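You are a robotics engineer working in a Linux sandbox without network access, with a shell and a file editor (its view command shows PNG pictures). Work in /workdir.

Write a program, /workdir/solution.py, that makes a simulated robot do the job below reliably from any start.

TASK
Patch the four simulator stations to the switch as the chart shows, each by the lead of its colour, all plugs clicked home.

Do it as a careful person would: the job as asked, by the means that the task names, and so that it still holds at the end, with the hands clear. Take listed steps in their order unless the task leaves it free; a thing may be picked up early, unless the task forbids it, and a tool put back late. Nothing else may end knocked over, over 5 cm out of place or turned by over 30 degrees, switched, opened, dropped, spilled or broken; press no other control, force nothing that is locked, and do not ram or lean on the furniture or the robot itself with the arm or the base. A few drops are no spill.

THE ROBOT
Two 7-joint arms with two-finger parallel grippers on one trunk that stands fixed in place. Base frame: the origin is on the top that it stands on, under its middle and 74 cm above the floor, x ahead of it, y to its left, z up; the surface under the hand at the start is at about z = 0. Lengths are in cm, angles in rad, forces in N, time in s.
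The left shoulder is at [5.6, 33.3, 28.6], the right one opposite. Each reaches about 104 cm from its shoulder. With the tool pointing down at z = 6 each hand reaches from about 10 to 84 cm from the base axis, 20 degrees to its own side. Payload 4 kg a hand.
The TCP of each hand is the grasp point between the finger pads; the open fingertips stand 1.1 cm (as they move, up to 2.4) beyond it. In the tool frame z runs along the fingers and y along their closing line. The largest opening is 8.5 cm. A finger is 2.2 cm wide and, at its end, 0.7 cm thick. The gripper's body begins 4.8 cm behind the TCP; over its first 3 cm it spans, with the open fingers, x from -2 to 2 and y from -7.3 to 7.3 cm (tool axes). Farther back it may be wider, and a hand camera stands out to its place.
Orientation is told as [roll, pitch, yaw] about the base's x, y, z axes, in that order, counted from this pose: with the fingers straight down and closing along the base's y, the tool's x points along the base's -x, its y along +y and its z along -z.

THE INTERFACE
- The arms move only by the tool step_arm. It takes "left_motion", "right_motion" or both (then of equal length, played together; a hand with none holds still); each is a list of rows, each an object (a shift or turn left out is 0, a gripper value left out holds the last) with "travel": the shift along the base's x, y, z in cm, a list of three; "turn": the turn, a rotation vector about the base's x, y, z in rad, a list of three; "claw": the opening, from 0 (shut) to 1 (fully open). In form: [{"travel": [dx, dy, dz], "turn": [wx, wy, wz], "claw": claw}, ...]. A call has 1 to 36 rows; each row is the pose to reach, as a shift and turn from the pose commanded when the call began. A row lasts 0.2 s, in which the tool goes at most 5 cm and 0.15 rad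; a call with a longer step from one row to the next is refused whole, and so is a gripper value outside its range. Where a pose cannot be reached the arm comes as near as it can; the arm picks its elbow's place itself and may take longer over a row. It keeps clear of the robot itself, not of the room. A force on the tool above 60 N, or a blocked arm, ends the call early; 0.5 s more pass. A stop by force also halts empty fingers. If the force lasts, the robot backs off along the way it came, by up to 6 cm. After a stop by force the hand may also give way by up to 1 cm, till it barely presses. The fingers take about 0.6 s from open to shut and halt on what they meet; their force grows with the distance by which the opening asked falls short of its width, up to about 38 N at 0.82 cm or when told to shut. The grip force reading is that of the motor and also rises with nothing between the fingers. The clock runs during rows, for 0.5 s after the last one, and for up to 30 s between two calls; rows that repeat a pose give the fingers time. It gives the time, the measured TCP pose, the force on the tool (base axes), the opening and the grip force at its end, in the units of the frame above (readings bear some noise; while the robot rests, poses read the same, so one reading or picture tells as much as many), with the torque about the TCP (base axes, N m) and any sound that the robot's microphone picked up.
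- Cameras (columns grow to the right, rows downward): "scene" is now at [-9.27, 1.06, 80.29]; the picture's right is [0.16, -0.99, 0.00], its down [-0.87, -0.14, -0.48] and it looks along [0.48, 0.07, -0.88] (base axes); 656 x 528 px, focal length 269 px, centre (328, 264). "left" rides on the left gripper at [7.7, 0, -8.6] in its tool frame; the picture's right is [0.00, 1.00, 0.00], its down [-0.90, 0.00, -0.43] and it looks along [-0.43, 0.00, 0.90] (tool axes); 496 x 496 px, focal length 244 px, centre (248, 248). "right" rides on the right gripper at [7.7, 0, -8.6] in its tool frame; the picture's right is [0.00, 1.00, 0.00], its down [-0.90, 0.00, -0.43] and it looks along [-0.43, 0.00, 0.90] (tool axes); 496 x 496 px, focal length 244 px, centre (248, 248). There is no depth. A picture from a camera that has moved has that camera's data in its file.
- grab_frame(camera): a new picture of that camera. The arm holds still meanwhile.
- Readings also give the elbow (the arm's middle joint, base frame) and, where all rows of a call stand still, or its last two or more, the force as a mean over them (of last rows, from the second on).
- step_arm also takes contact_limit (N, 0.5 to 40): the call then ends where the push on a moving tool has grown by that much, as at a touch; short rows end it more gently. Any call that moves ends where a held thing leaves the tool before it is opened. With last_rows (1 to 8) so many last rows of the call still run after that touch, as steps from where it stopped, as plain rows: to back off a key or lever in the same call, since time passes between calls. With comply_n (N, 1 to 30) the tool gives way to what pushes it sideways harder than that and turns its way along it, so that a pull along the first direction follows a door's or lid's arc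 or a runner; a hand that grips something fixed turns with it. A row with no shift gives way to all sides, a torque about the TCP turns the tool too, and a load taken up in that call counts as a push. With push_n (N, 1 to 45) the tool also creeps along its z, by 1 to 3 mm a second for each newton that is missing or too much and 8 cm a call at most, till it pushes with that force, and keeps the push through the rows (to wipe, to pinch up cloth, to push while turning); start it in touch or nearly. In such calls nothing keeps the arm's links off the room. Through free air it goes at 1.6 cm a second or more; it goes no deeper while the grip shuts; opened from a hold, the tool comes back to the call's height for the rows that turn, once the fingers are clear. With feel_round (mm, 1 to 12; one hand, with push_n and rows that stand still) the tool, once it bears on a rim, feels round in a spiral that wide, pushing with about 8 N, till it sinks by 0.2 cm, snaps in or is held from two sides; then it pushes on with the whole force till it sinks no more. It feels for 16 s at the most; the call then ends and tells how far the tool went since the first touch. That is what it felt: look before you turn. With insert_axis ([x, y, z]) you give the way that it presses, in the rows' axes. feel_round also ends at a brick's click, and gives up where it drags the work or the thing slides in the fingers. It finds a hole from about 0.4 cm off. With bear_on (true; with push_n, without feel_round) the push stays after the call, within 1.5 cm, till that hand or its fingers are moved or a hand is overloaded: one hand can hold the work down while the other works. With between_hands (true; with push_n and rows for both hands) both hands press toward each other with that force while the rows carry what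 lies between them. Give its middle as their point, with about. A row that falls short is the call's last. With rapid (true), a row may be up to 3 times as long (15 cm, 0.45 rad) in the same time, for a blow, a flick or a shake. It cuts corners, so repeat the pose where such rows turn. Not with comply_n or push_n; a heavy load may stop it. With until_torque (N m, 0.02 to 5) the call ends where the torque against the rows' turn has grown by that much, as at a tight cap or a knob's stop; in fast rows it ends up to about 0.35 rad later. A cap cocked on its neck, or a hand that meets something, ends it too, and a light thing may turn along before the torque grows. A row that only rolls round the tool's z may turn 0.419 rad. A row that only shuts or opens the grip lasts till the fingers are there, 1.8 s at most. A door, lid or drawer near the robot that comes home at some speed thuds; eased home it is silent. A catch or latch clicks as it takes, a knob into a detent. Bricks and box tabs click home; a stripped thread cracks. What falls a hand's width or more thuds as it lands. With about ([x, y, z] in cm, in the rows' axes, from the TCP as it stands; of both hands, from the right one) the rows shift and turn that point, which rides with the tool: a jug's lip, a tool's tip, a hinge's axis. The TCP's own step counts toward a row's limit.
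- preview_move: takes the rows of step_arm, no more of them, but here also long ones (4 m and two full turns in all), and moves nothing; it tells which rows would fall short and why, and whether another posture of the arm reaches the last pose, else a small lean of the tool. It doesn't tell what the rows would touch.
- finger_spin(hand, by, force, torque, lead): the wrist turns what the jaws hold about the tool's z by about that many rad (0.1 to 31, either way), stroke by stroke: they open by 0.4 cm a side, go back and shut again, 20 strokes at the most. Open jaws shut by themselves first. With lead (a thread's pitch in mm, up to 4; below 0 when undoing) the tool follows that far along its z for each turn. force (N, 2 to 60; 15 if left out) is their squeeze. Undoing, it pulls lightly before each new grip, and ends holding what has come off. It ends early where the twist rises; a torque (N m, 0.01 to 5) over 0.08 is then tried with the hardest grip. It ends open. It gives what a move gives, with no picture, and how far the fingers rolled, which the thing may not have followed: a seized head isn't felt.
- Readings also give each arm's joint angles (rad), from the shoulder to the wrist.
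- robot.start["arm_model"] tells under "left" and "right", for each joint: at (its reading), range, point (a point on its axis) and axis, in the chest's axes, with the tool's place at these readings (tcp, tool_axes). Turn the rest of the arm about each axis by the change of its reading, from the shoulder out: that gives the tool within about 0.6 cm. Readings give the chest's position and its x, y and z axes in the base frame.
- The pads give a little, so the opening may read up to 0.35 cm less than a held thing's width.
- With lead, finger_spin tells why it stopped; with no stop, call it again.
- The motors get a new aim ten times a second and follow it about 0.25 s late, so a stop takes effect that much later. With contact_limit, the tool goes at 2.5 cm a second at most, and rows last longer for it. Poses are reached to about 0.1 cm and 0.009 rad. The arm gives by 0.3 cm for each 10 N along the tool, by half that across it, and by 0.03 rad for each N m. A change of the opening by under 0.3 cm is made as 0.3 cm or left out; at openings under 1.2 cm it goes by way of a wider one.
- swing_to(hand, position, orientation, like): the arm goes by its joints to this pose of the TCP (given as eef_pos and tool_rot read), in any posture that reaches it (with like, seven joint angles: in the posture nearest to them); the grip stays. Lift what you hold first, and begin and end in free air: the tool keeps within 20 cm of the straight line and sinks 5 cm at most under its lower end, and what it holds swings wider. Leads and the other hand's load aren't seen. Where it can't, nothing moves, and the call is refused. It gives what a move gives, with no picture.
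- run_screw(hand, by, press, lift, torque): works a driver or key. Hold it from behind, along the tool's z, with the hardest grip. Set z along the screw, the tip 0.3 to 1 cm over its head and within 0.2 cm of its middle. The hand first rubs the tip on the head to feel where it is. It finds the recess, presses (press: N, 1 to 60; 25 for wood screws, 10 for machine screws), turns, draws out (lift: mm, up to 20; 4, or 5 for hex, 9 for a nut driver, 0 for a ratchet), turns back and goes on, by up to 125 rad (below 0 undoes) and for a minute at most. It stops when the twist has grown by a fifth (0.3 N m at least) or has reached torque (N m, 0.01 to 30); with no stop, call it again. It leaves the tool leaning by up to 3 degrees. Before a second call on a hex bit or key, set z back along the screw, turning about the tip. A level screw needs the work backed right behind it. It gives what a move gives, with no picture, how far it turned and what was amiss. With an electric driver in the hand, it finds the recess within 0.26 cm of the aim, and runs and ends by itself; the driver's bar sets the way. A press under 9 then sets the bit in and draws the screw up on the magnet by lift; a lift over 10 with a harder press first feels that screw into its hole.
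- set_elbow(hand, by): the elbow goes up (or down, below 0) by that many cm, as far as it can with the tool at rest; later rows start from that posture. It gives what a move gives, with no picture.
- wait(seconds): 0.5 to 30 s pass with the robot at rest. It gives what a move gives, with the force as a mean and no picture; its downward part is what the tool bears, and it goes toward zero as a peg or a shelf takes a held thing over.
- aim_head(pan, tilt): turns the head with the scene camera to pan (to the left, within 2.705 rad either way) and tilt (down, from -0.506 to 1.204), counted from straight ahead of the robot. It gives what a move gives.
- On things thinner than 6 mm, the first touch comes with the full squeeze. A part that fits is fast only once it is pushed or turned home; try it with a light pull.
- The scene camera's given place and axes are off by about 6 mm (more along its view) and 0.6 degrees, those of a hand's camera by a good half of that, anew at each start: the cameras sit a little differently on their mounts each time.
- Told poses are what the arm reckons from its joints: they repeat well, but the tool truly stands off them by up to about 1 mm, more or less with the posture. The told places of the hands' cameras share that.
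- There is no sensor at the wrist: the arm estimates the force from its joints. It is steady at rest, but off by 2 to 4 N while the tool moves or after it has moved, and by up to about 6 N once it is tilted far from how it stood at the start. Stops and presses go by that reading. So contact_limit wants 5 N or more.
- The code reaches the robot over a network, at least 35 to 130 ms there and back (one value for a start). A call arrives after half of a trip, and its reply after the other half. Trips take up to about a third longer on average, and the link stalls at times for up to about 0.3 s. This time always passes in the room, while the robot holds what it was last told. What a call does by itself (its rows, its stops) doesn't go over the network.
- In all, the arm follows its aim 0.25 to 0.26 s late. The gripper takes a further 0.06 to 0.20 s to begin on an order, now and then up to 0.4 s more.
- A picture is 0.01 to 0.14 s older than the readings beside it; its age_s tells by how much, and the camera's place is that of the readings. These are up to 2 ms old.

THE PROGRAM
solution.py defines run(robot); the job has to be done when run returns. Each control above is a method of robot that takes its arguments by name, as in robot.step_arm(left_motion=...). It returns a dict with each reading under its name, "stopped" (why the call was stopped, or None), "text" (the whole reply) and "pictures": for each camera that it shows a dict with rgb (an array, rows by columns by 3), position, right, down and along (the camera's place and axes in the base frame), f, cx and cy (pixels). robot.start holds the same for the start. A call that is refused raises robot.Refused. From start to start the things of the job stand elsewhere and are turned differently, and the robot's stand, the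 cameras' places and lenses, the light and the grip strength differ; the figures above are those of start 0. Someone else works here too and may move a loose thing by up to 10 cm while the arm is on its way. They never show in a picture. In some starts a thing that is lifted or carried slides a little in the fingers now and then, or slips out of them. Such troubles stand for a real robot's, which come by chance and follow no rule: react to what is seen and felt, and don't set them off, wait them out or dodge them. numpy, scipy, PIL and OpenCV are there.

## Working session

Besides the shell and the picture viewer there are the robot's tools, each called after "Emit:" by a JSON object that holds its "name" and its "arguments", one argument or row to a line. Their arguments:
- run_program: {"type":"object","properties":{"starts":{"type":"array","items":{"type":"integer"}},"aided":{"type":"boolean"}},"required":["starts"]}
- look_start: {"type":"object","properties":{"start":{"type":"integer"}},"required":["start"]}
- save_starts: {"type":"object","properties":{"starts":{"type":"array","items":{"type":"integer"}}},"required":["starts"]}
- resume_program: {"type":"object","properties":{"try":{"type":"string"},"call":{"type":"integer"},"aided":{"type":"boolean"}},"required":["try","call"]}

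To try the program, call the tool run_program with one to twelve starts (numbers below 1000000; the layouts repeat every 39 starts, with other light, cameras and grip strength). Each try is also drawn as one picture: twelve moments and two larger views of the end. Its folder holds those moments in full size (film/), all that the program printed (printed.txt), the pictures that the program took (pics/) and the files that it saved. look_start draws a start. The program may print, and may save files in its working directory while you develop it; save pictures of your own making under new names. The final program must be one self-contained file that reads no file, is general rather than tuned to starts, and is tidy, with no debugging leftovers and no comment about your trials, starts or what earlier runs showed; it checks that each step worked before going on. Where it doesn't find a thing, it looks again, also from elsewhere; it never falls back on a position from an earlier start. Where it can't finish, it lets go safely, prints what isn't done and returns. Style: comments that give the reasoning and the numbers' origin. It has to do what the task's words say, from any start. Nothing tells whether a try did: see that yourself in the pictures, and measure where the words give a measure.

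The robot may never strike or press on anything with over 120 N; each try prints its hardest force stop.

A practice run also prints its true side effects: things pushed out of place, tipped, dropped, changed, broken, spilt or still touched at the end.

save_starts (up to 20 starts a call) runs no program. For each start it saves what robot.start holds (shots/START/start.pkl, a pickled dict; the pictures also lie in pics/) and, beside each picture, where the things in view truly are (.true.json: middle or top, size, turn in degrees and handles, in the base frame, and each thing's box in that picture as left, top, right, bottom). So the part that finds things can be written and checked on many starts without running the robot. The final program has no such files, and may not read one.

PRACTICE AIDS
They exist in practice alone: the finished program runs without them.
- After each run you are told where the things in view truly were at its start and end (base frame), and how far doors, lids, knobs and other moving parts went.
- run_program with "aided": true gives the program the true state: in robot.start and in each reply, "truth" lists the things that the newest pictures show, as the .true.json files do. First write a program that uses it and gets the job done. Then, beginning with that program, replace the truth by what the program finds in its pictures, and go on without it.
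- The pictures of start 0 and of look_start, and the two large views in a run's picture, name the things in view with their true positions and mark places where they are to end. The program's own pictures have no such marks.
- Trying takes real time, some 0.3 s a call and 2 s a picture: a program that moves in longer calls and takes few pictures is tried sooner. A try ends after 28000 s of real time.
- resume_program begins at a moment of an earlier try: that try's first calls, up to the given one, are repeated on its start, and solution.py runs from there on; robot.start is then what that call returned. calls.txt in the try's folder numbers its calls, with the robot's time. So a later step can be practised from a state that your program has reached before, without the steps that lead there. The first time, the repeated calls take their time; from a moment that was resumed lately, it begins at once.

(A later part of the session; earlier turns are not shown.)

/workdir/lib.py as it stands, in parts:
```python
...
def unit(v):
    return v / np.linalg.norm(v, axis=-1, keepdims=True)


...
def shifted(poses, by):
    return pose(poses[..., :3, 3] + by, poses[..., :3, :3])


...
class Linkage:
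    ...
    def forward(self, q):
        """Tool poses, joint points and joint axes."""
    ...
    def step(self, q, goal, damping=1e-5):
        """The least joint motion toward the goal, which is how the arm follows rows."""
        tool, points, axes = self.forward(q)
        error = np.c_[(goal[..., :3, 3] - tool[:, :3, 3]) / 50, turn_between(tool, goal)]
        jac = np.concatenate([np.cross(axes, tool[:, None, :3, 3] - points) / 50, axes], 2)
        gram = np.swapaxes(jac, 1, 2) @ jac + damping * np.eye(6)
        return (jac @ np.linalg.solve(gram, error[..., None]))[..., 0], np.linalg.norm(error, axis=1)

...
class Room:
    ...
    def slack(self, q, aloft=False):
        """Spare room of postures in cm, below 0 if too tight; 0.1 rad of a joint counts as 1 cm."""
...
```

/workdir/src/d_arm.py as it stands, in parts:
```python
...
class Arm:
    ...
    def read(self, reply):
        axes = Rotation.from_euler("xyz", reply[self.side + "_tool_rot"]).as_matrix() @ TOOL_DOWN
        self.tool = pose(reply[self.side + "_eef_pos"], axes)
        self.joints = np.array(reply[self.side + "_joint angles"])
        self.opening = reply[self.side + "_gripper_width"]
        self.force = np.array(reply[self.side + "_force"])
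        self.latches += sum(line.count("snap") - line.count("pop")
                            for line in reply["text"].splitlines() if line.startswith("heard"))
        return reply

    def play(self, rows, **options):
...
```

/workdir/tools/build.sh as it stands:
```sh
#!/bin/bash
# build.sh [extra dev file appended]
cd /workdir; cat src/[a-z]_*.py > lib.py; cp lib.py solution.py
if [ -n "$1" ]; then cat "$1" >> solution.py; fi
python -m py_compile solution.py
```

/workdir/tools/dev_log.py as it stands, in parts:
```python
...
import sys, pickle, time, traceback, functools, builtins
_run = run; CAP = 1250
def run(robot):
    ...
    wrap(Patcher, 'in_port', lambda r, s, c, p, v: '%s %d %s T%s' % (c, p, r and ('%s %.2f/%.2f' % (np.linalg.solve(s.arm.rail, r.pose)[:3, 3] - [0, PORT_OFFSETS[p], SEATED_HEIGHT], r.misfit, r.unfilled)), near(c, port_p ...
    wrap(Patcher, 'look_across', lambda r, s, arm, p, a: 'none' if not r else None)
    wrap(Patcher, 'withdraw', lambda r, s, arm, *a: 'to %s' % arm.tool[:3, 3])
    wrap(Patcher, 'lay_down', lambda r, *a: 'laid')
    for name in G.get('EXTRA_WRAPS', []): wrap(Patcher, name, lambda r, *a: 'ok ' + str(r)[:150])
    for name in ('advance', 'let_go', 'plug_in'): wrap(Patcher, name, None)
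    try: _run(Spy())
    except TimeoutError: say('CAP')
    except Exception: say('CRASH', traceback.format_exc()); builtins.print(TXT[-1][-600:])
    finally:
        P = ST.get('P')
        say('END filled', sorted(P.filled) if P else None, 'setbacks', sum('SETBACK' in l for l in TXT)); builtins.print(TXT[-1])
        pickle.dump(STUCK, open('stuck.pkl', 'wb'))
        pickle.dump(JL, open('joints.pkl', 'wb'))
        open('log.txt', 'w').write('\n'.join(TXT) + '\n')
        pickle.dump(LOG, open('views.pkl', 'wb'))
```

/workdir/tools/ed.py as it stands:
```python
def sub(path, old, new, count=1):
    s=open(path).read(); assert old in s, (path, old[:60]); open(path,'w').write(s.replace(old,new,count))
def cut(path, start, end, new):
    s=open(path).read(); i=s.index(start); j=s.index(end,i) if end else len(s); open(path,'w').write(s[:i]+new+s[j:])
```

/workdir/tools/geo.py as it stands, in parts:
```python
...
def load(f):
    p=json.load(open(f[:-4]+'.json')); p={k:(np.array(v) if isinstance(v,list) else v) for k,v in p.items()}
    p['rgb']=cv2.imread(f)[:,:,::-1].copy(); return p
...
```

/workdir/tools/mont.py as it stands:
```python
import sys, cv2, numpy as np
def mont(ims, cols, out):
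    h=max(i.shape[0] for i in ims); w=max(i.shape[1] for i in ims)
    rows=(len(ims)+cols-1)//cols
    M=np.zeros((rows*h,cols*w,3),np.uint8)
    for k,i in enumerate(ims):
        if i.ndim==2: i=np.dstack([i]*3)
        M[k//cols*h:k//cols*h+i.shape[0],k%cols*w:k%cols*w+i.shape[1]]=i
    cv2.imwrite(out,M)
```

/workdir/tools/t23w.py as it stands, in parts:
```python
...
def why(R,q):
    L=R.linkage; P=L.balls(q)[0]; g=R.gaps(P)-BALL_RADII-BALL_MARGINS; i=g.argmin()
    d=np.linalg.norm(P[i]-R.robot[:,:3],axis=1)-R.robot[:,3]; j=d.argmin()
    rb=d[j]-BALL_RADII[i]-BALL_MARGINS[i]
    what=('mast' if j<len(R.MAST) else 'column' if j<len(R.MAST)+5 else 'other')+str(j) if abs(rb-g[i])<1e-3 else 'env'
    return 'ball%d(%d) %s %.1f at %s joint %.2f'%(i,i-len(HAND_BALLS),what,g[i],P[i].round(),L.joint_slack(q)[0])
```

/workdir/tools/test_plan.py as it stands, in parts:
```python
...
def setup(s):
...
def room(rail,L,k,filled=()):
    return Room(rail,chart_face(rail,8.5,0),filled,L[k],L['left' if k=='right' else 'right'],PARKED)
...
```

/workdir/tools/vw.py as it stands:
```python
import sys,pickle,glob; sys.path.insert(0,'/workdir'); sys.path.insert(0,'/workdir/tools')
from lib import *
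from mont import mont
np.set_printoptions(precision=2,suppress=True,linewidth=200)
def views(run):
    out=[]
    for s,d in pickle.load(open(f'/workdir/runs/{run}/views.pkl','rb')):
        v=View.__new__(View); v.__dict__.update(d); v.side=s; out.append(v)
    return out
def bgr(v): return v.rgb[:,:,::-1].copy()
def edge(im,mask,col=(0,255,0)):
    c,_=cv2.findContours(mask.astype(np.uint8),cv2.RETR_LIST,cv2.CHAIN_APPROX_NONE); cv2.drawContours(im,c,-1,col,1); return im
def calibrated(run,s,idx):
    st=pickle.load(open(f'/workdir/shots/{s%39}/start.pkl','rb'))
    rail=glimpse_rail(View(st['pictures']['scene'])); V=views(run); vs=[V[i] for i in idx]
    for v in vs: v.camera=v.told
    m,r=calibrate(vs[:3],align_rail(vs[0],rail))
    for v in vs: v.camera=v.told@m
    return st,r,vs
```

Emit:
{"name": "run_program", "arguments": {
  "starts": [0,1,4,5,6,7,8,9,10,13,17,2],
  "aided": true
}}

```text
start 0: the program ran to its end; ended at 14 s after 7 calls; force stops 0; side effects: none; picture: runs/022_start0/film.png
truly, at the start (base frame, cm): red patch lead middle [33.3, 26.4, 0.3]; red network plug middle [29.9, 13.2, 0.7], turned 175.0 degrees; red network plug middle [34.1, 12.8, 0.7], turned 175.0 degrees; yellow patch lead middle [32.8, -15.8, 0.4]; yellow network plug middle [30.2, -2.3, 0.7], turned 4.0 degrees; yellow network plug middle [34.4, -2.3, 0.7], turned 1.0 degrees; green patch lead middle [21.4, 25.9, 0.3]; green network plug middle [21.4, 12.2, 0.7], turned -171.0 degrees; green network plug middle [25.6, 12.9, 0.7], turned -171.0 degrees; purple patch lead middle [31.2, -10.3, 0.4]; purple network plug middle [26.6, 2.7, 0.7], turned 9.0 degrees; purple network plug middle [30.6, 3.3, 0.7], turned 9.0 degrees; patch chart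 middle [60.4, 8.4, 13.3], turned -92.0 degrees
truly, at the end (base frame, cm): red patch lead middle [33.3, 26.4, 0.3]; red network plug middle [29.9, 13.2, 0.7], turned 175.0 degrees; red network plug middle [34.1, 12.8, 0.7], turned 175.0 degrees; yellow patch lead middle [32.8, -15.8, 0.4]; yellow network plug middle [30.2, -2.3, 0.7], turned 4.0 degrees; yellow network plug middle [34.4, -2.3, 0.7], turned 1.0 degrees; green patch lead middle [21.4, 25.9, 0.3]; green network plug middle [21.4, 12.2, 0.7], turned -171.0 degrees; green network plug middle [25.6, 12.9, 0.7], turned -171.0 degrees; purple patch lead middle [31.2, -10.3, 0.4]; purple network plug middle [26.6, 2.7, 0.7], turned 9.0 degrees; purple network plug middle [30.6, 3.3, 0.7], turned 9.0 degrees; patch chart middle [60.4, 8.4, 13.3], turned -92.0 degrees; lens brush middle [29.9, -57.0, 4.8], turned -90.0 degrees; air duster can middle [23.3, -57.0, 5.0], turned -90.0 degrees; small spray bottle middle [36.6, -57.0, 5.0], turned -90.0 degrees
~~~~~~~~~~~~~~^^^^^^^^^^^^^^^^^^^^^^^^^^^^^^^^^^^^^^^^^^^^^^^^^^^^^^^^^^^^^^^^^
  File "solution.py", line 1271, in view_from
    return [arm.picture()]
            ~~~~~~~~~~~^^
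  File "solution.py", line 1813, in g
    try: r = f(*a, **k)
             ~^^^^^^^^^
  File "solution.py", line 768, in picture
    reply = self.read(self.robot.grab_frame(camera=self.side))
  File "solution.py", line 645, in read
    axes = Rotation.from_euler("xyz", reply[self.side + "_tool_rot"]).as_matrix() @ TOOL_DOWN
                                      ~~~~~^^^^^^^^^^^^^^^^^^^^^^^^^
KeyError: 'left_tool_rot'

  13.5 #7 v0 END filled [] setbacks 0

start 1: the program ran to its end; ended at 13 s after 7 calls; force stops 0; side effects: none; picture: runs/022_start1/film.png
truly, at the start (base frame, cm): red patch lead middle [30.7, 37.8, 0.4]; red network plug middle [30.1, 24.8, 0.7], turned -173.0 degrees; red network plug middle [34.0, 23.9, 0.7], turned -171.0 degrees; yellow patch lead middle [31.5, 3.0, 0.3]; yellow network plug middle [29.5, 16.6, 0.7], turned -1.0 degrees; yellow network plug middle [33.7, 16.6, 0.7], turned -1.0 degrees; green patch lead middle [26.1, 44.9, 0.3]; green network plug middle [23.7, 31.4, 0.7], turned -180.0 degrees; green network plug middle [27.8, 31.5, 0.7], turned 174.0 degrees; purple patch lead middle [31.0, -12.6, 0.3]; purple network plug middle [23.8, -1.0, 0.7], turned 23.0 degrees; purple network plug middle [27.7, 0.7, 0.7], turned 24.0 degrees; patch chart middle [59.6, 17.9, 13.3], turned -90.0 degrees; orange cloth middle [34.7, -30.3, 1.9], its own corners [[27.6, -24.1, 2.8], [32.4, -30.0, 0.1], [30.6, -36.3, 0.1], [41.6, -23.2, 0.1]], 27% lying open
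truly, at the end (base frame, cm): red patch lead middle [30.7, 37.8, 0.4]; red network plug middle [30.1, 24.8, 0.7], turned -173.0 degrees; red network plug middle [34.0, 23.9, 0.7], turned -171.0 degrees; yellow patch lead middle [31.5, 3.0, 0.3]; yellow network plug middle [29.5, 16.6, 0.7], turned -1.0 degrees; yellow network plug middle [33.7, 16.6, 0.7], turned -1.0 degrees; green patch lead middle [26.1, 44.9, 0.3]; green network plug middle [23.7, 31.4, 0.7], turned -180.0 degrees; green network plug middle [27.8, 31.5, 0.7], turned 174.0 degrees; purple patch lead middle [31.0, -12.6, 0.3]; purple network plug middle [23.8, -1.0, 0.7], turned 23.0 degrees; purple network plug middle [27.7, 0.7, 0.7], turned 24.0 degrees; patch chart middle [59.6, 17.9, 13.3], turned -90.0 degrees; teal caddy middle [33.4, -62.5, 1.4], turned -90.0 degrees; lens brush middle [29.9, -47.0, 4.8], turned -90.0 degrees; air duster can middle [23.3, -47.0, 5.0], turned -90.0 degrees
~~~~~~~~~~~~~~^^^^^^^^^^^^^^^^^^^^^^^^^^^^^^^^^^^^^^^^^^^^^^^^^^^^^^^^^^^^^^^^^
  File "solution.py", line 1271, in view_from
    return [arm.picture()]
            ~~~~~~~~~~~^^
  File "solution.py", line 1813, in g
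    try: r = f(*a, **k)
             ~^^^^^^^^^
  File "solution.py", line 768, in picture
    reply = self.read(self.robot.grab_frame(camera=self.side))
  File "solution.py", line 645, in read
    axes = Rotation.from_euler("xyz", reply[self.side + "_tool_rot"]).as_matrix() @ TOOL_DOWN
                                      ~~~~~^^^^^^^^^^^^^^^^^^^^^^^^^
KeyError: 'left_tool_rot'

  12.9 #7 v0 END filled [] setbacks 0

start 4: the program ran to its end; ended at 13 s after 7 calls; force stops 0; side effects: none; picture: runs/022_start4/film.png
truly, at the start (base frame, cm): red patch lead middle [25.3, 26.1, 0.3]; red network plug middle [24.6, 12.5, 0.7], turned -174.0 degrees; red network plug middle [28.8, 12.9, 0.7], turned -174.0 degrees; yellow patch lead middle [22.3, -17.5, 0.3]; yellow network plug middle [24.6, -4.1, 0.7], turned -19.0 degrees; yellow network plug middle [28.6, -5.4, 0.7], turned -19.0 degrees; green patch lead middle [16.1, 29.9, 0.3]; green network plug middle [14.5, 16.3, 0.7], turned -178.0 degrees; green network plug middle [18.7, 16.5, 0.7], turned -178.0 degrees; purple patch lead middle [26.3, -6.9, 0.4]; purple network plug middle [26.3, 6.6, 0.7], turned -8.0 degrees; purple network plug middle [30.4, 6.1, 0.7], turned -8.0 degrees; patch chart middle [55.7, 3.8, 13.3], turned -93.0 degrees
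truly, at the end (base frame, cm): red patch lead middle [25.3, 26.1, 0.3]; red network plug middle [24.6, 12.5, 0.7], turned -174.0 degrees; red network plug middle [28.8, 12.9, 0.7], turned -174.0 degrees; yellow patch lead middle [22.3, -17.5, 0.3]; yellow network plug middle [24.6, -4.1, 0.7], turned -19.0 degrees; yellow network plug middle [28.6, -5.4, 0.7], turned -19.0 degrees; green patch lead middle [16.1, 29.9, 0.3]; green network plug middle [14.5, 16.3, 0.7], turned -178.0 degrees; green network plug middle [18.7, 16.5, 0.7], turned -178.0 degrees; purple patch lead middle [26.3, -6.9, 0.4]; purple network plug middle [26.3, 6.6, 0.7], turned -8.0 degrees; purple network plug middle [30.4, 6.1, 0.7], turned -8.0 degrees; patch chart middle [55.7, 3.8, 13.3], turned -93.0 degrees; small spray bottle middle [31.6, -57.0, 5.0], turned -90.0 degrees; lens brush middle [24.9, -57.0, 4.8], turned -90.0 degrees; swab tube middle [38.3, -57.0, 4.0], turned -90.0 degrees
~~~~~~~~~~~~~~^^^^^^^^^^^^^^^^^^^^^^^^^^^^^^^^^^^^^^^^^^^^^^^^^^^^^^^^^^^^^^^^^
  File "solution.py", line 1271, in view_from
    return [arm.picture()]
            ~~~~~~~~~~~^^
  File "solution.py", line 1813, in g
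    try: r = f(*a, **k)
             ~^^^^^^^^^
  File "solution.py", line 768, in picture
    reply = self.read(self.robot.grab_frame(camera=self.side))
  File "solution.py", line 645, in read
    axes = Rotation.from_euler("xyz", reply[self.side + "_tool_rot"]).as_matrix() @ TOOL_DOWN
                                      ~~~~~^^^^^^^^^^^^^^^^^^^^^^^^^
KeyError: 'left_tool_rot'

  12.5 #7 v0 END filled [] setbacks 0

start 5: the program ran to its end; ended at 12 s after 6 calls; force stops 0; side effects: none; picture: runs/022_start5/film.png
truly, at the start (base frame, cm): red patch lead middle [30.5, 29.8, 0.3]; red network plug middle [24.7, 17.4, 0.7], turned 164.0 degrees; red network plug middle [28.8, 16.2, 0.7], turned 164.0 degrees; yellow patch lead middle [21.1, -5.8, 0.6]; yellow network plug middle [25.7, 5.9, 0.7], turned -16.0 degrees; yellow network plug middle [29.7, 4.7, 0.7], turned -16.0 degrees; green patch lead middle [22.6, 32.6, 0.3]; green network plug middle [15.8, 20.7, 0.7], turned 159.0 degrees; green network plug middle [19.7, 19.2, 0.7], turned 159.0 degrees; purple patch lead middle [25.9, -14.9, 0.3]; purple network plug middle [23.6, -1.4, 0.7], turned 1.0 degrees; purple network plug middle [27.8, -1.4, 0.7], turned 1.0 degrees; patch chart middle [56.3, 8.1, 13.3], turned -92.0 degrees
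truly, at the end (base frame, cm): red patch lead middle [30.5, 29.8, 0.3]; red network plug middle [24.7, 17.4, 0.7], turned 164.0 degrees; red network plug middle [28.8, 16.2, 0.7], turned 164.0 degrees; yellow patch lead middle [21.1, -5.8, 0.6]; yellow network plug middle [25.7, 5.9, 0.7], turned -16.0 degrees; yellow network plug middle [29.7, 4.7, 0.7], turned -16.0 degrees; green patch lead middle [22.6, 32.6, 0.3]; green network plug middle [15.8, 20.7, 0.7], turned 159.0 degrees; green network plug middle [19.7, 19.2, 0.7], turned 159.0 degrees; purple patch lead middle [25.9, -14.9, 0.3]; purple network plug middle [23.6, -1.4, 0.7], turned 1.0 degrees; purple network plug middle [27.8, -1.4, 0.7], turned 1.0 degrees; patch chart middle [56.3, 8.1, 13.3], turned -92.0 degrees; small spray bottle middle [31.6, -57.0, 5.0], turned -90.0 degrees; lens brush middle [24.9, -57.0, 4.8], turned -90.0 degrees; swab tube middle [38.3, -57.0, 4.0], turned -90.0 degrees
~~~~~~~~~~~~~~^^^^^^^^^^^^^^^^^^^^^^^^^^^^^^^^^^^^^^^^^^^^^^^^^^^^^^^^^^^^^^^^^
  File "solution.py", line 1271, in view_from
    return [arm.picture()]
            ~~~~~~~~~~~^^
  File "solution.py", line 1813, in g
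    try: r = f(*a, **k)
             ~^^^^^^^^^
  File "solution.py", line 768, in picture
    reply = self.read(self.robot.grab_frame(camera=self.side))
  File "solution.py", line 645, in read
    axes = Rotation.from_euler("xyz", reply[self.side + "_tool_rot"]).as_matrix() @ TOOL_DOWN
                                      ~~~~~^^^^^^^^^^^^^^^^^^^^^^^^^
KeyError: 'left_tool_rot'

  11.8 #6 v0 END filled [] setbacks 0

start 6: the program ran to its end; ended at 11 s after 6 calls; force stops 0; side effects: none; picture: runs/022_start6/film.png
truly, at the start (base frame, cm): red patch lead middle [27.0, 30.8, 0.4]; red network plug middle [25.6, 17.3, 0.7], turned 179.0 degrees; red network plug middle [29.4, 17.2, 0.7], turned -177.0 degrees; yellow patch lead middle [22.7, -13.8, 0.3]; yellow network plug middle [25.3, -0.4, 0.7], turned -20.0 degrees; yellow network plug middle [29.2, -1.8, 0.7], turned -20.0 degrees; green patch lead middle [22.4, 30.4, 0.3]; green network plug middle [15.3, 18.6, 0.7], turned 159.0 degrees; green network plug middle [19.1, 17.2, 0.7], turned 157.0 degrees; purple patch lead middle [17.4, -3.7, 0.3]; purple network plug middle [17.4, 10.0, 0.7], turned -9.0 degrees; purple network plug middle [21.5, 9.3, 0.7], turned -9.0 degrees; patch chart middle [55.6, 10.4, 13.3], turned -89.0 degrees; orange cloth middle [29.7, -40.3, 1.9], its own corners [[22.6, -34.1, 2.8], [27.4, -40.0, 0.1], [25.6, -46.3, 0.1], [36.6, -33.2, 0.1]], 27% lying open
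truly, at the end (base frame, cm): red patch lead middle [27.0, 30.8, 0.4]; red network plug middle [25.6, 17.3, 0.7], turned 179.0 degrees; red network plug middle [29.4, 17.2, 0.7], turned -177.0 degrees; yellow patch lead middle [22.7, -13.8, 0.3]; yellow network plug middle [25.3, -0.4, 0.7], turned -20.0 degrees; yellow network plug middle [29.2, -1.8, 0.7], turned -20.0 degrees; green patch lead middle [22.4, 30.4, 0.3]; green network plug middle [15.3, 18.6, 0.7], turned 159.0 degrees; green network plug middle [19.1, 17.2, 0.7], turned 157.0 degrees; purple patch lead middle [17.4, -3.7, 0.3]; purple network plug middle [17.4, 10.0, 0.7], turned -9.0 degrees; purple network plug middle [21.5, 9.3, 0.7], turned -9.0 degrees; patch chart middle [55.6, 10.4, 13.3], turned -89.0 degrees; small spray bottle middle [31.6, -57.0, 5.0], turned -90.0 degrees; lens brush middle [24.9, -57.0, 4.8], turned -90.0 degrees; swab tube middle [38.3, -57.0, 4.0], turned -90.0 degrees
~~~~~~~~~~~~~~^^^^^^^^^^^^^^^^^^^^^^^^^^^^^^^^^^^^^^^^^^^^^^^^^^^^^^^^^^^^^^^^^
  File "solution.py", line 1271, in view_from
    return [arm.picture()]
            ~~~~~~~~~~~^^
  File "solution.py", line 1813, in g
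    try: r = f(*a, **k)
             ~^^^^^^^^^
  File "solution.py", line 768, in picture
    reply = self.read(self.robot.grab_frame(camera=self.side))
  File "solution.py", line 645, in read
    axes = Rotation.from_euler("xyz", reply[self.side + "_tool_rot"]).as_matrix() @ TOOL_DOWN
                                      ~~~~~^^^^^^^^^^^^^^^^^^^^^^^^^
KeyError: 'left_tool_rot'

  10.6 #6 v0 END filled [] setbacks 0

start 7: the program ran to its end; ended at 14 s after 8 calls; force stops 0; side effects: none; picture: runs/022_start7/film.png
truly, at the start (base frame, cm): red patch lead middle [28.2, 30.4, 0.3]; red network plug middle [24.8, 17.2, 0.7], turned 174.0 degrees; red network plug middle [28.9, 16.8, 0.7], turned 174.0 degrees; yellow patch lead middle [30.0, -17.6, 0.5]; yellow network plug middle [25.5, -4.6, 0.7], turned 10.0 degrees; yellow network plug middle [29.6, -3.9, 0.7], turned 13.0 degrees; green patch lead middle [16.8, 34.4, 0.2]; green network plug middle [16.4, 20.7, 0.7], turned -173.0 degrees; green network plug middle [20.6, 21.2, 0.7], turned -173.0 degrees; purple patch lead middle [27.5, -11.0, 0.3]; purple network plug middle [20.0, 0.5, 0.7], turned 22.0 degrees; purple network plug middle [23.8, 2.2, 0.7], turned 25.0 degrees; patch chart middle [57.1, 7.7, 13.3], turned -92.0 degrees
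truly, at the end (base frame, cm): red patch lead middle [28.2, 30.4, 0.3]; red network plug middle [24.8, 17.2, 0.7], turned 174.0 degrees; red network plug middle [28.9, 16.8, 0.7], turned 174.0 degrees; yellow patch lead middle [30.0, -17.6, 0.5]; yellow network plug middle [25.5, -4.6, 0.7], turned 10.0 degrees; yellow network plug middle [29.6, -3.9, 0.7], turned 13.0 degrees; green patch lead middle [16.8, 34.4, 0.2]; green network plug middle [16.4, 20.7, 0.7], turned -173.0 degrees; green network plug middle [20.6, 21.2, 0.7], turned -173.0 degrees; purple patch lead middle [27.5, -11.0, 0.3]; purple network plug middle [20.0, 0.5, 0.7], turned 22.0 degrees; purple network plug middle [23.8, 2.2, 0.7], turned 25.0 degrees; patch chart middle [57.1, 7.7, 13.3], turned -92.0 degrees; small spray bottle middle [31.6, -57.0, 5.0], turned -90.0 degrees; lens brush middle [24.9, -57.0, 4.8], turned -90.0 degrees; swab tube middle [38.3, -57.0, 4.0], turned -90.0 degrees
~~~~~~~~~~~~~~^^^^^^^^^^^^^^^^^^^^^^^^^^^^^^^^^^^^^^^^^^^^^^^^^^^^^^^^^^^^^^^^^
  File "solution.py", line 1271, in view_from
    return [arm.picture()]
            ~~~~~~~~~~~^^
  File "solution.py", line 1813, in g
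    try: r = f(*a, **k)
             ~^^^^^^^^^
  File "solution.py", line 768, in picture
    reply = self.read(self.robot.grab_frame(camera=self.side))
  File "solution.py", line 645, in read
    axes = Rotation.from_euler("xyz", reply[self.side + "_tool_rot"]).as_matrix() @ TOOL_DOWN
                                      ~~~~~^^^^^^^^^^^^^^^^^^^^^^^^^
KeyError: 'left_tool_rot'

  14.0 #8 v0 END filled [] setbacks 0

start 8: the program ran to its end; ended at 13 s after 7 calls; force stops 0; side effects: none; picture: runs/022_start8/film.png
truly, at the start (base frame, cm): red patch lead middle [34.3, 32.0, 0.3]; red network plug middle [31.1, 18.7, 0.7], turned 175.0 degrees; red network plug middle [35.3, 18.4, 0.7], turned 175.0 degrees; yellow patch lead middle [32.5, -9.5, 0.3]; yellow network plug middle [29.8, 4.0, 0.7], turned 3.0 degrees; yellow network plug middle [34.0, 4.2, 0.7], turned 3.0 degrees; green patch lead middle [19.8, 28.7, 0.3]; green network plug middle [21.9, 15.2, 0.7], turned -162.0 degrees; green network plug middle [25.9, 16.5, 0.7], turned -162.0 degrees; purple patch lead middle [26.2, -1.3, 0.3]; purple network plug middle [27.0, 10.1, 0.7], turned 15.0 degrees; purple network plug middle [31.0, 11.2, 0.7], turned 15.0 degrees; patch chart middle [61.1, 15.4, 13.3], turned -89.0 degrees
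truly, at the end (base frame, cm): red patch lead middle [34.3, 32.0, 0.3]; red network plug middle [31.1, 18.7, 0.7], turned 175.0 degrees; red network plug middle [35.3, 18.4, 0.7], turned 175.0 degrees; yellow patch lead middle [32.5, -9.5, 0.3]; yellow network plug middle [29.8, 4.0, 0.7], turned 3.0 degrees; yellow network plug middle [34.0, 4.2, 0.7], turned 3.0 degrees; green patch lead middle [19.8, 28.7, 0.3]; green network plug middle [21.9, 15.2, 0.7], turned -162.0 degrees; green network plug middle [25.9, 16.5, 0.7], turned -162.0 degrees; purple patch lead middle [26.2, -1.3, 0.3]; purple network plug middle [27.0, 10.1, 0.7], turned 15.0 degrees; purple network plug middle [31.0, 11.2, 0.7], turned 15.0 degrees; patch chart middle [61.1, 15.4, 13.3], turned -89.0 degrees; teal caddy middle [33.4, -67.5, 1.4], turned -90.0 degrees; lens brush middle [29.9, -52.0, 4.8], turned -90.0 degrees; air duster can middle [23.3, -52.0, 5.0], turned -90.0 degrees
~~~~~~~~~~~~~~^^^^^^^^^^^^^^^^^^^^^^^^^^^^^^^^^^^^^^^^^^^^^^^^^^^^^^^^^^^^^^^^^
  File "solution.py", line 1271, in view_from
    return [arm.picture()]
            ~~~~~~~~~~~^^
  File "solution.py", line 1813, in g
    try: r = f(*a, **k)
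             ~^^^^^^^^^
  File "solution.py", line 768, in picture
    reply = self.read(self.robot.grab_frame(camera=self.side))
  File "solution.py", line 645, in read
    axes = Rotation.from_euler("xyz", reply[self.side + "_tool_rot"]).as_matrix() @ TOOL_DOWN
                                      ~~~~~^^^^^^^^^^^^^^^^^^^^^^^^^
KeyError: 'left_tool_rot'

  13.2 #7 v0 END filled [] setbacks 0

start 9: the program ran to its end; ended at 13 s after 7 calls; force stops 0; side effects: none; picture: runs/022_start9/film.png
truly, at the start (base frame, cm): red patch lead middle [32.9, 32.3, 0.3]; red network plug middle [31.2, 19.0, 0.7], turned 175.0 degrees; red network plug middle [35.4, 18.7, 0.7], turned 175.0 degrees; yellow patch lead middle [27.7, 0.0, 0.3]; yellow network plug middle [30.1, 13.5, 0.7], turned -19.0 degrees; yellow network plug middle [34.1, 12.2, 0.7], turned -19.0 degrees; green patch lead middle [31.6, 40.5, 0.2]; green network plug middle [28.1, 27.2, 0.7], turned 174.0 degrees; green network plug middle [32.3, 26.8, 0.7], turned 174.0 degrees; purple patch lead middle [32.4, -13.7, 0.3]; purple network plug middle [28.2, -0.7, 0.7], turned 10.0 degrees; purple network plug middle [32.3, 0.0, 0.7], turned 10.0 degrees; patch chart middle [61.9, 19.7, 13.3], turned -90.0 degrees; orange cloth middle [34.7, -35.3, 1.9], its own corners [[27.6, -29.1, 2.8], [32.4, -35.0, 0.1], [30.6, -41.3, 0.1], [41.6, -28.2, 0.1]], 27% lying open
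truly, at the end (base frame, cm): red patch lead middle [32.9, 32.3, 0.3]; red network plug middle [31.2, 19.0, 0.7], turned 175.0 degrees; red network plug middle [35.4, 18.7, 0.7], turned 175.0 degrees; yellow patch lead middle [27.7, 0.0, 0.3]; yellow network plug middle [30.1, 13.5, 0.7], turned -19.0 degrees; yellow network plug middle [34.1, 12.2, 0.7], turned -19.0 degrees; green patch lead middle [31.6, 40.5, 0.2]; green network plug middle [28.1, 27.2, 0.7], turned 174.0 degrees; green network plug middle [32.3, 26.8, 0.7], turned 174.0 degrees; purple patch lead middle [32.4, -13.7, 0.3]; purple network plug middle [28.2, -0.7, 0.7], turned 10.0 degrees; purple network plug middle [32.3, 0.0, 0.7], turned 10.0 degrees; patch chart middle [61.9, 19.7, 13.3], turned -90.0 degrees; teal caddy middle [33.3, -67.5, 1.4], turned -90.0 degrees; lens brush middle [29.9, -52.0, 4.8], turned -90.0 degrees; air duster can middle [23.3, -52.0, 5.0], turned -90.0 degrees
~~~~~~~~~~~~~~^^^^^^^^^^^^^^^^^^^^^^^^^^^^^^^^^^^^^^^^^^^^^^^^^^^^^^^^^^^^^^^^^
  File "solution.py", line 1271, in view_from
    return [arm.picture()]
            ~~~~~~~~~~~^^
  File "solution.py", line 1813, in g
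    try: r = f(*a, **k)
             ~^^^^^^^^^
  File "solution.py", line 768, in picture
    reply = self.read(self.robot.grab_frame(camera=self.side))
  File "solution.py", line 645, in read
    axes = Rotation.from_euler("xyz", reply[self.side + "_tool_rot"]).as_matrix() @ TOOL_DOWN
                                      ~~~~~^^^^^^^^^^^^^^^^^^^^^^^^^
KeyError: 'left_tool_rot'

  13.2 #7 v0 END filled [] setbacks 0

start 10: the program ran to its end; ended at 13 s after 7 calls; force stops 0; side effects: none; picture: runs/022_start10/film.png
truly, at the start (base frame, cm): red patch lead middle [27.5, 21.6, 0.3]; red network plug middle [24.4, 8.3, 0.7], turned 176.0 degrees; red network plug middle [28.6, 8.0, 0.7], turned 176.0 degrees; yellow patch lead middle [28.5, -13.7, 0.3]; yellow network plug middle [24.4, -0.9, 0.7], turned 14.0 degrees; yellow network plug middle [28.5, 0.1, 0.7], turned 14.0 degrees; green patch lead middle [16.0, 21.7, 0.3]; green network plug middle [13.7, 8.2, 0.7], turned 179.0 degrees; green network plug middle [17.9, 8.2, 0.7], turned 179.0 degrees; purple patch lead middle [18.7, -19.8, 0.3]; purple network plug middle [14.9, -6.6, 0.7], turned 7.0 degrees; purple network plug middle [19.1, -6.1, 0.7], turned 7.0 degrees; patch chart middle [55.3, 8.4, 13.3], turned -89.0 degrees; orange cloth middle [29.7, -40.3, 1.9], its own corners [[22.6, -34.1, 2.8], [27.4, -40.0, 0.1], [25.6, -46.3, 0.1], [36.6, -33.2, 0.1]], 27% lying open
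truly, at the end (base frame, cm): red patch lead middle [27.5, 21.6, 0.3]; red network plug middle [24.4, 8.3, 0.7], turned 176.0 degrees; red network plug middle [28.6, 8.0, 0.7], turned 176.0 degrees; yellow patch lead middle [28.5, -13.7, 0.3]; yellow network plug middle [24.4, -0.9, 0.7], turned 14.0 degrees; yellow network plug middle [28.5, 0.1, 0.7], turned 14.0 degrees; green patch lead middle [16.0, 21.7, 0.3]; green network plug middle [13.7, 8.2, 0.7], turned 179.0 degrees; green network plug middle [17.9, 8.2, 0.7], turned 179.0 degrees; purple patch lead middle [18.7, -19.8, 0.3]; purple network plug middle [14.9, -6.6, 0.7], turned 7.0 degrees; purple network plug middle [19.1, -6.1, 0.7], turned 7.0 degrees; patch chart middle [55.3, 8.4, 13.3], turned -89.0 degrees; small spray bottle middle [31.6, -57.0, 5.0], turned -90.0 degrees; lens brush middle [24.9, -57.0, 4.8], turned -90.0 degrees; swab tube middle [38.3, -57.0, 4.0], turned -90.0 degrees
~~~~~~~~~~~~~~^^^^^^^^^^^^^^^^^^^^^^^^^^^^^^^^^^^^^^^^^^^^^^^^^^^^^^^^^^^^^^^^^
  File "solution.py", line 1271, in view_from
    return [arm.picture()]
            ~~~~~~~~~~~^^
  File "solution.py", line 1813, in g
    try: r = f(*a, **k)
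             ~^^^^^^^^^
  File "solution.py", line 768, in picture
    reply = self.read(self.robot.grab_frame(camera=self.side))
  File "solution.py", line 645, in read
    axes = Rotation.from_euler("xyz", reply[self.side + "_tool_rot"]).as_matrix() @ TOOL_DOWN
                                      ~~~~~^^^^^^^^^^^^^^^^^^^^^^^^^
KeyError: 'left_tool_rot'

  12.9 #7 v0 END filled [] setbacks 0

start 13: the program ran to its end; ended at 13 s after 7 calls; force stops 0; side effects: none; picture: runs/022_start13/film.png
truly, at the start (base frame, cm): red patch lead middle [23.9, 26.5, 0.4]; red network plug middle [21.5, 12.7, 0.7], turned 175.0 degrees; red network plug middle [25.7, 13.4, 0.7], turned 178.0 degrees; yellow patch lead middle [21.1, -12.3, 0.3]; yellow network plug middle [18.5, 1.2, 0.7], turned 2.0 degrees; yellow network plug middle [22.7, 1.4, 0.7], turned 2.0 degrees; green patch lead middle [18.7, 27.0, 0.3]; green network plug middle [10.5, 16.2, 0.7], turned 152.0 degrees; green network plug middle [14.1, 14.0, 0.7], turned 158.0 degrees; purple patch lead middle [16.1, -7.0, 0.4]; purple network plug middle [8.4, 4.3, 0.7], turned 25.0 degrees; purple network plug middle [12.2, 6.1, 0.7], turned 25.0 degrees; patch chart middle [51.4, 5.9, 13.3], turned -88.0 degrees
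truly, at the end (base frame, cm): red patch lead middle [23.9, 26.5, 0.4]; red network plug middle [21.5, 12.7, 0.7], turned 175.0 degrees; red network plug middle [25.7, 13.4, 0.7], turned 178.0 degrees; yellow patch lead middle [21.1, -12.3, 0.3]; yellow network plug middle [18.5, 1.2, 0.7], turned 2.0 degrees; yellow network plug middle [22.7, 1.4, 0.7], turned 2.0 degrees; green patch lead middle [18.7, 27.0, 0.3]; green network plug middle [10.5, 16.2, 0.7], turned 152.0 degrees; green network plug middle [14.1, 14.0, 0.7], turned 158.0 degrees; purple patch lead middle [16.1, -7.0, 0.4]; purple network plug middle [8.4, 4.3, 0.7], turned 25.0 degrees; purple network plug middle [12.2, 6.1, 0.7], turned 25.0 degrees; patch chart middle [51.4, 5.9, 13.3], turned -88.0 degrees; teal caddy middle [23.4, -67.5, 1.4], turned -90.0 degrees; swab tube middle [33.3, -52.0, 4.0], turned -90.0 degrees; small spray bottle middle [26.6, -52.0, 5.0], turned -90.0 degrees
~~~~~~~~~~~~~~^^^^^^^^^^^^^^^^^^^^^^^^^^^^^^^^^^^^^^^^^^^^^^^^^^^^^^^^^^^^^^^^^
  File "solution.py", line 1271, in view_from
    return [arm.picture()]
            ~~~~~~~~~~~^^
  File "solution.py", line 1813, in g
    try: r = f(*a, **k)
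             ~^^^^^^^^^
  File "solution.py", line 768, in picture
    reply = self.read(self.robot.grab_frame(camera=self.side))
  File "solution.py", line 645, in read
    axes = Rotation.from_euler("xyz", reply[self.side + "_tool_rot"]).as_matrix() @ TOOL_DOWN
                                      ~~~~~^^^^^^^^^^^^^^^^^^^^^^^^^
KeyError: 'left_tool_rot'

  13.0 #7 v0 END filled [] setbacks 0

start 17: the program ran to its end; ended at 14 s after 8 calls; force stops 0; side effects: none; picture: runs/022_start17/film.png
truly, at the start (base frame, cm): red patch lead middle [22.7, 26.6, 0.3]; red network plug middle [20.5, 13.1, 0.7], turned 179.0 degrees; red network plug middle [24.7, 13.0, 0.7], turned 180.0 degrees; yellow patch lead middle [20.1, -12.2, 0.3]; yellow network plug middle [20.5, 1.4, 0.7], turned -7.0 degrees; yellow network plug middle [24.6, 0.7, 0.7], turned -15.0 degrees; green patch lead middle [19.8, 38.2, 0.3]; green network plug middle [12.7, 26.5, 0.7], turned 153.0 degrees; green network plug middle [16.5, 25.0, 0.7], turned 159.0 degrees; purple patch lead middle [14.0, -8.6, 0.3]; purple network plug middle [12.5, 5.2, 0.7], turned -1.0 degrees; purple network plug middle [16.5, 4.6, 0.7], turned -5.0 degrees; patch chart middle [51.6, 18.2, 13.3], turned -86.0 degrees
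truly, at the end (base frame, cm): red patch lead middle [22.7, 26.6, 0.3]; red network plug middle [20.5, 13.1, 0.7], turned 179.0 degrees; red network plug middle [24.7, 13.0, 0.7], turned 180.0 degrees; yellow patch lead middle [20.1, -12.2, 0.3]; yellow network plug middle [20.5, 1.4, 0.7], turned -7.0 degrees; yellow network plug middle [24.6, 0.7, 0.7], turned -15.0 degrees; green patch lead middle [19.8, 38.2, 0.3]; green network plug middle [12.7, 26.5, 0.7], turned 153.0 degrees; green network plug middle [16.5, 25.0, 0.7], turned 159.0 degrees; purple patch lead middle [14.0, -8.6, 0.3]; purple network plug middle [12.5, 5.2, 0.7], turned -1.0 degrees; purple network plug middle [16.5, 4.6, 0.7], turned -5.0 degrees; patch chart middle [51.6, 18.2, 13.3], turned -86.0 degrees; teal caddy middle [23.4, -67.5, 1.4], turned -90.0 degrees; swab tube middle [33.3, -52.0, 4.0], turned -90.0 degrees; small spray bottle middle [26.6, -52.0, 5.0], turned -90.0 degrees
~~~~~~~~~~~~~~^^^^^^^^^^^^^^^^^^^^^^^^^^^^^^^^^^^^^^^^^^^^^^^^^^^^^^^^^^^^^^^^^
  File "solution.py", line 1271, in view_from
    return [arm.picture()]
            ~~~~~~~~~~~^^
  File "solution.py", line 1813, in g
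    try: r = f(*a, **k)
             ~^^^^^^^^^
  File "solution.py", line 768, in picture
    reply = self.read(self.robot.grab_frame(camera=self.side))
  File "solution.py", line 645, in read
    axes = Rotation.from_euler("xyz", reply[self.side + "_tool_rot"]).as_matrix() @ TOOL_DOWN
                                      ~~~~~^^^^^^^^^^^^^^^^^^^^^^^^^
KeyError: 'left_tool_rot'

  14.3 #8 v0 END filled [] setbacks 0

start 2: the program ran to its end; ended at 13 s after 7 calls; force stops 0; side effects: none; picture: runs/022_start2/film.png
truly, at the start (base frame, cm): red patch lead middle [25.7, 26.7, 0.3]; red network plug middle [26.2, 11.9, 0.7], turned -175.0 degrees; red network plug middle [28.5, 15.3, 0.7], turned 171.0 degrees; yellow patch lead middle [22.6, -10.7, 0.3]; yellow network plug middle [24.8, 3.0, 0.7], turned -32.0 degrees; yellow network plug middle [28.4, 0.8, 0.7], turned -32.0 degrees; green patch lead middle [23.5, 22.9, 1.6]; green network plug middle [13.9, 13.2, 0.7], turned -158.0 degrees; green network plug middle [18.7, 10.4, 0.7], turned 156.0 degrees; purple patch lead middle [16.5, -16.7, 0.3]; purple network plug middle [14.8, -3.2, 0.7], turned -1.0 degrees; purple network plug middle [19.0, -3.3, 0.7], turned -1.0 degrees; patch chart middle [56.2, 5.2, 13.3], turned -89.0 degrees
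truly, at the end (base frame, cm): red patch lead middle [25.7, 26.7, 0.3]; red network plug middle [26.2, 11.9, 0.7], turned -175.0 degrees; red network plug middle [28.5, 15.3, 0.7], turned 171.0 degrees; yellow patch lead middle [22.6, -10.7, 0.3]; yellow network plug middle [24.8, 3.0, 0.7], turned -32.0 degrees; yellow network plug middle [28.4, 0.8, 0.7], turned -32.0 degrees; green patch lead middle [23.5, 22.9, 1.6]; green network plug middle [13.9, 13.2, 0.7], turned -158.0 degrees; green network plug middle [18.7, 10.4, 0.7], turned 156.0 degrees; purple patch lead middle [16.5, -16.7, 0.3]; purple network plug middle [14.8, -3.2, 0.7], turned -1.0 degrees; purple network plug middle [19.0, -3.3, 0.7], turned -1.0 degrees; patch chart middle [56.2, 5.2, 13.3], turned -89.0 degrees; small spray bottle middle [31.6, -57.0, 5.0], turned -90.0 degrees; lens brush middle [24.9, -57.0, 4.8], turned -90.0 degrees; swab tube middle [38.3, -57.0, 4.0], turned -90.0 degrees
~~~~~~~~~~~~~~^^^^^^^^^^^^^^^^^^^^^^^^^^^^^^^^^^^^^^^^^^^^^^^^^^^^^^^^^^^^^^^^^
  File "solution.py", line 1271, in view_from
    return [arm.picture()]
            ~~~~~~~~~~~^^
  File "solution.py", line 1813, in g
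    try: r = f(*a, **k)
             ~^^^^^^^^^
  File "solution.py", line 768, in picture
    reply = self.read(self.robot.grab_frame(camera=self.side))
  File "solution.py", line 645, in read
    axes = Rotation.from_euler("xyz", reply[self.side + "_tool_rot"]).as_matrix() @ TOOL_DOWN
                                      ~~~~~^^^^^^^^^^^^^^^^^^^^^^^^^
KeyError: 'left_tool_rot'

  12.9 #7 v0 END filled [] setbacks 0
```

```bash
cd /workdir; PYTHONPATH=tools python - <<'EOF'
from ed import *
p='src/d_arm.py'
sub(p,'''        self.latches += sum(line.count("snap") - line.count("pop")
                            for line in reply["text"].splitlines() if line.startswith("heard"))
        return reply
''','''        return self.listen(reply)

    def listen(self, reply):
        self.latches += sum(line.count("snap") - line.count("pop")
                            for line in reply["text"].splitlines() if line.startswith("heard"))
        return reply
''')
sub(p,'reply = self.read(self.robot.grab_frame','reply = self.listen(self.robot.grab_frame')
sub('tools/dev_log.py',"builtins.print(TXT[-1][-600:])","builtins.print(TXT[-1][-150:])")
EOF
tools/build.sh tools/dev_log.py; sed -i 's/CAP = 1250/CAP = 240/' solution.py
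```

```text
(no output)
```

Emit:
{"name": "run_program", "arguments": {
  "starts": [5],
  "aided": true
}}

```text
start 5: the program ran to its end; ended at 241 s after 115 calls; force stops 0; side effects: none; picture: runs/023_start5/film.png
truly, at the start (base frame, cm): red patch lead middle [30.5, 29.8, 0.3]; red network plug middle [24.7, 17.4, 0.7], turned 164.0 degrees; red network plug middle [28.8, 16.2, 0.7], turned 164.0 degrees; yellow patch lead middle [21.1, -5.8, 0.6]; yellow network plug middle [25.7, 5.9, 0.7], turned -16.0 degrees; yellow network plug middle [29.7, 4.7, 0.7], turned -16.0 degrees; green patch lead middle [22.6, 32.6, 0.3]; green network plug middle [15.8, 20.7, 0.7], turned 159.0 degrees; green network plug middle [19.7, 19.2, 0.7], turned 159.0 degrees; purple patch lead middle [25.9, -14.9, 0.3]; purple network plug middle [23.6, -1.4, 0.7], turned 1.0 degrees; purple network plug middle [27.8, -1.4, 0.7], turned 1.0 degrees; patch chart middle [56.3, 8.1, 13.3], turned -92.0 degrees
truly, at the end (base frame, cm): red patch lead middle [35.2, 16.2, 7.9]; red network plug middle [36.7, 3.8, 6.8], turned 91.0 degrees; red network plug middle [36.7, 17.8, 6.8], turned 90.0 degrees; yellow patch lead middle [21.1, -5.8, 0.6]; yellow network plug middle [25.7, 5.9, 0.7], turned -16.0 degrees; yellow network plug middle [29.7, 4.7, 0.7], turned -16.0 degrees; green patch lead middle [22.6, 32.6, 0.3]; green network plug middle [15.8, 20.7, 0.7], turned 159.0 degrees; green network plug middle [19.7, 19.2, 0.7], turned 159.0 degrees; purple patch lead middle [25.9, -14.9, 0.3]; purple network plug middle [23.6, -1.4, 0.7], turned 1.0 degrees; purple network plug middle [27.8, -1.4, 0.7], turned 1.0 degrees; small spray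 bottle middle [31.6, -57.0, 5.0], turned -90.0 degrees; lens brush middle [24.9, -57.0, 4.8], turned -90.0 degrees; swab tube middle [38.3, -57.0, 4.0], turned -90.0 degrees; teal caddy middle [28.3, -72.5, 1.4], turned -90.0 degrees
 241.2 #116 v25 END filled [2, 5] setbacks 0
```

```bash
cd /workdir; cut -c1-190 runs/023_start5/log.txt | sed -n 4,60p; tools/build.sh tools/dev_log.py
```

```text
  43.3 #24 v8 arrange {'red': [2, 5], 'green': [4, 7], 'purple': [8, 1], 'yellow': [6, 0]}{'green': array([19.8 , 23.66,  0.  ]), 'red': array([27.55, 20.92,  0.  ]), 'yellow': array([25.64,
  55.9 #31 v11 look_for red right ['[24.88 18.01  0.65] nose[-0.27 -0.96  0.  ] roll0', '[28.92 16.84  0.66] nose[-0.26 -0.96  0.  ] roll0'] T[(array([24.7, 17.4,  0.7]), 164, 90, 1.3), (arr
  55.9 #31 v11 way_to_port right plug[29. 17.] port 2 lean 70 roll 0.00 cost 5.6 [-1. -0.] way[-1.3  0. ] (0.2s)
  71.0 #38 v12 look_again [28.9  16.83  0.66] nose[-0.27 -0.96  0.  ] roll0 mis 0.09/0.06 (0.3s)
  74.4 #40 v13 look_again [28.86 16.84  0.68] nose[-0.27 -0.96  0.  ] roll0 mis 0.11/0.06 (0.5s)
  77.4 #42 v13 grip w 1.40 tip[-0.02 -0.    0.04] lean69.9 (1.0s)
  77.4 #43 v13 onward_route port 2 seat[-1. -0.] run 4.0 way[-1.3  0. ] (0.0s)
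  81.4 #45 v14 check_hold tip[-0.07  0.03  0.04] lean69.8 mis 0.05/0.03 at [28.6 16.2  9.2] T[(array([28.7, 16.3,  9.2]), 164, 90, 9.8)] (0.1s)
  86.3 #47 v15 check_hold tip[ 0.1  -0.05  0.04] lean69.8 mis 0.05/0.02 at [32.61 17.68  8.57] T[(array([32.7, 17.7,  8.5]), 90, 0, 10.4)] (0.1s)
  97.5 #49 v15     step_arm {'push_n': 10, 'feel_round': 4, 'insert_axis': [0, 0, -1]} stopped in row 5 (right hand): it sank and bears again, or is held from two sides; the commanded pose i
  97.5 #49 v15     SEAT est [-0.07 -0.03  0.48]
 105.0 #57 v15     step_arm {} None ['heard: snap'] ['F[-8.9 -9.3 20.7] at[34.26 17.8   7.99] w1.40']
 105.9 #58 v15 press_down snap (0.0s)
 105.9 #58 v15 push_home DONE red 2 (0.1s)
 116.1 #62 v15 withdraw to [24.09 17.7  18.07] (0.0s)
 129.2 #70 v18 look_for red right ['[24.   18.47  0.71] nose[-0.71 -0.7  -0.  ] roll90'] T[(array([23.6, 18.1,  0.7]), 107, 90, 1.4)] (1.5s)
 129.2 #70 v18 way_to_port left plug[24. 18.] port 5 lean 46 roll 0.00 cost 5.6 [ 0. -1.] way[0.79 0.  ] (0.5s)
 161.5 #79 v20 look_across none (0.0s)
 161.5 #79 v20 look_for red left ['[24.03 18.46  0.71] nose[-0.71 -0.7  -0.  ] roll90'] T[(array([23.6, 18.1,  0.7]), 107, 90, 1.4)] (1.0s)
 161.5 #79 v20 way_to_port left plug[24. 18.] port 5 lean 46 roll 0.00 cost 5.2 [ 0. -1.] way[0.79 0.  ] (1.3s)
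 187.9 #89 v21 look_again [24.   18.45  0.72] nose[-0.71 -0.7  -0.  ] roll90 mis 0.11/0.07 (0.5s)
 191.5 #91 v22 look_again [23.98 18.45  0.72] nose[-0.71 -0.7  -0.  ] roll90 mis 0.12/0.08 (0.5s)
 194.4 #93 v22 grip w 1.27 tip[ 0.07 -0.    0.48] lean45.9 (2.3s)
 194.4 #94 v22 onward_route port 5 seat[ 0. -1.] run 4.0 way[0.79 0.  ] (0.0s)
 198.3 #96 v23 check_hold tip[ 0.08 -0.01  0.49] lean46.0 mis 0.07/0.05 at [23.54 18.06  9.08] T[(array([23.6, 18.1,  9. ]), -145, 90, 9.7)] (0.1s)
 206.9 #98 v24 check_hold tip[0.18 0.09 0.49] lean45.9 mis 0.11/0.07 at [32.51  3.69  8.56] T[(array([32.6,  3.7,  8.5]), 90, 1, 10.4)] (0.1s)
 212.0 #100 v24     step_arm {'push_n': 10, 'feel_round': 4, 'insert_axis': [0, 0, -1]} stopped in row 5 (left hand): it sank and bears again, or is held from two sides; the commanded pose i
 212.0 #100 v24     SEAT est [-0.05 -0.02  0.51]
 215.8 #104 v24     step_arm {} None ['heard: snap'] ['F[ 0.2  2.1 11.8] at[36.74  1.44  8.85] w1.27']
 216.7 #105 v24 press_down snap (0.0s)
 216.7 #105 v24 push_home DONE red 5 (0.1s)
 220.0 #107 v24 withdraw to [36.69 -1.77 11.9 ] (0.0s)
 241.2 #116 v25 CAP
 241.2 #116 v25 END filled [2, 5] setbacks 0
```

```bash
cd /workdir/tools; cat t23w.py; cat > t32.py <<'EOF'
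from vw import *
from test_plan import setup, room
from t23w import why
run,n,side,filled=sys.argv[1],int(sys.argv[2]),sys.argv[3],eval(sys.argv[4])
s=int(run.split('start')[1])%39; JL={k:j for k,_,j in pickle.load(open(f'/workdir/runs/{run}/joints.pkl','rb')) if j['left']}
st,rail,L,_=setup(s); q=np.array(JL[max(k for k in JL if k<=n)][side])[None]; R=room(rail,L,side,filled)
T=L[side].forward(q)[0][0]; print(q[0],T[:3,3],T[:3,2],R.slack(q),why(R,q))
back=-T[:3,2]
for name,d in dict(back=back,bz=unit(back+Z),Z=Z,mX=-X,ZmX=unit(Z-X),Y=Y).items():
    p=q
    for k in range(1,6):
        g=shifted(T,2*k*d)
        for _ in range(3): p=p+L[side].step(p,g)[0]
        if R.slack(p)[0]<0: break
    print(name,2*k,R.slack(p),why(R,p))
EOF
python t32.py 023_start5 107 left '[2,5]'
```

```text
from vw import *
def why(R,q):
    L=R.linkage; P=L.balls(q)[0]; g=R.gaps(P)-BALL_RADII-BALL_MARGINS; i=g.argmin()
    d=np.linalg.norm(P[i]-R.robot[:,:3],axis=1)-R.robot[:,3]; j=d.argmin()
    rb=d[j]-BALL_RADII[i]-BALL_MARGINS[i]
    what=('mast' if j<len(R.MAST) else 'column' if j<len(R.MAST)+5 else 'other')+str(j) if abs(rb-g[i])<1e-3 else 'env'
    return 'ball%d(%d) %s %.1f at %s joint %.2f'%(i,i-len(HAND_BALLS),what,g[i],P[i].round(),L.joint_slack(q)[0])
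[ 0.97  1.12 -0.28  0.95 -2.59 -1.89 -2.85] [36.75 -1.76 11.95] [ 0.    0.74 -0.68] [0.55] ball0(-23) env 3.6 at [35. -1. 10.] joint 0.06
back 2 [-0.1] ball0(-23) env 5.0 at [35. -2. 11.] joint -0.01
bz 4 [-0.53] ball0(-23) env 7.3 at [35. -2. 14.] joint -0.05
Z 4 [-0.13] ball0(-23) env 6.3 at [35. -1. 14.] joint -0.01
mX 6 [-0.21] ball1(-22) env 4.2 at [32. -1. 10.] joint -0.02
ZmX 10 [-0.14] ball1(-22) env 10.1 at [31. -1. 17.] joint -0.01
Y 10 [0.49] ball12(-11) env 3.5 at [35.  5. 15.] joint 0.05
```

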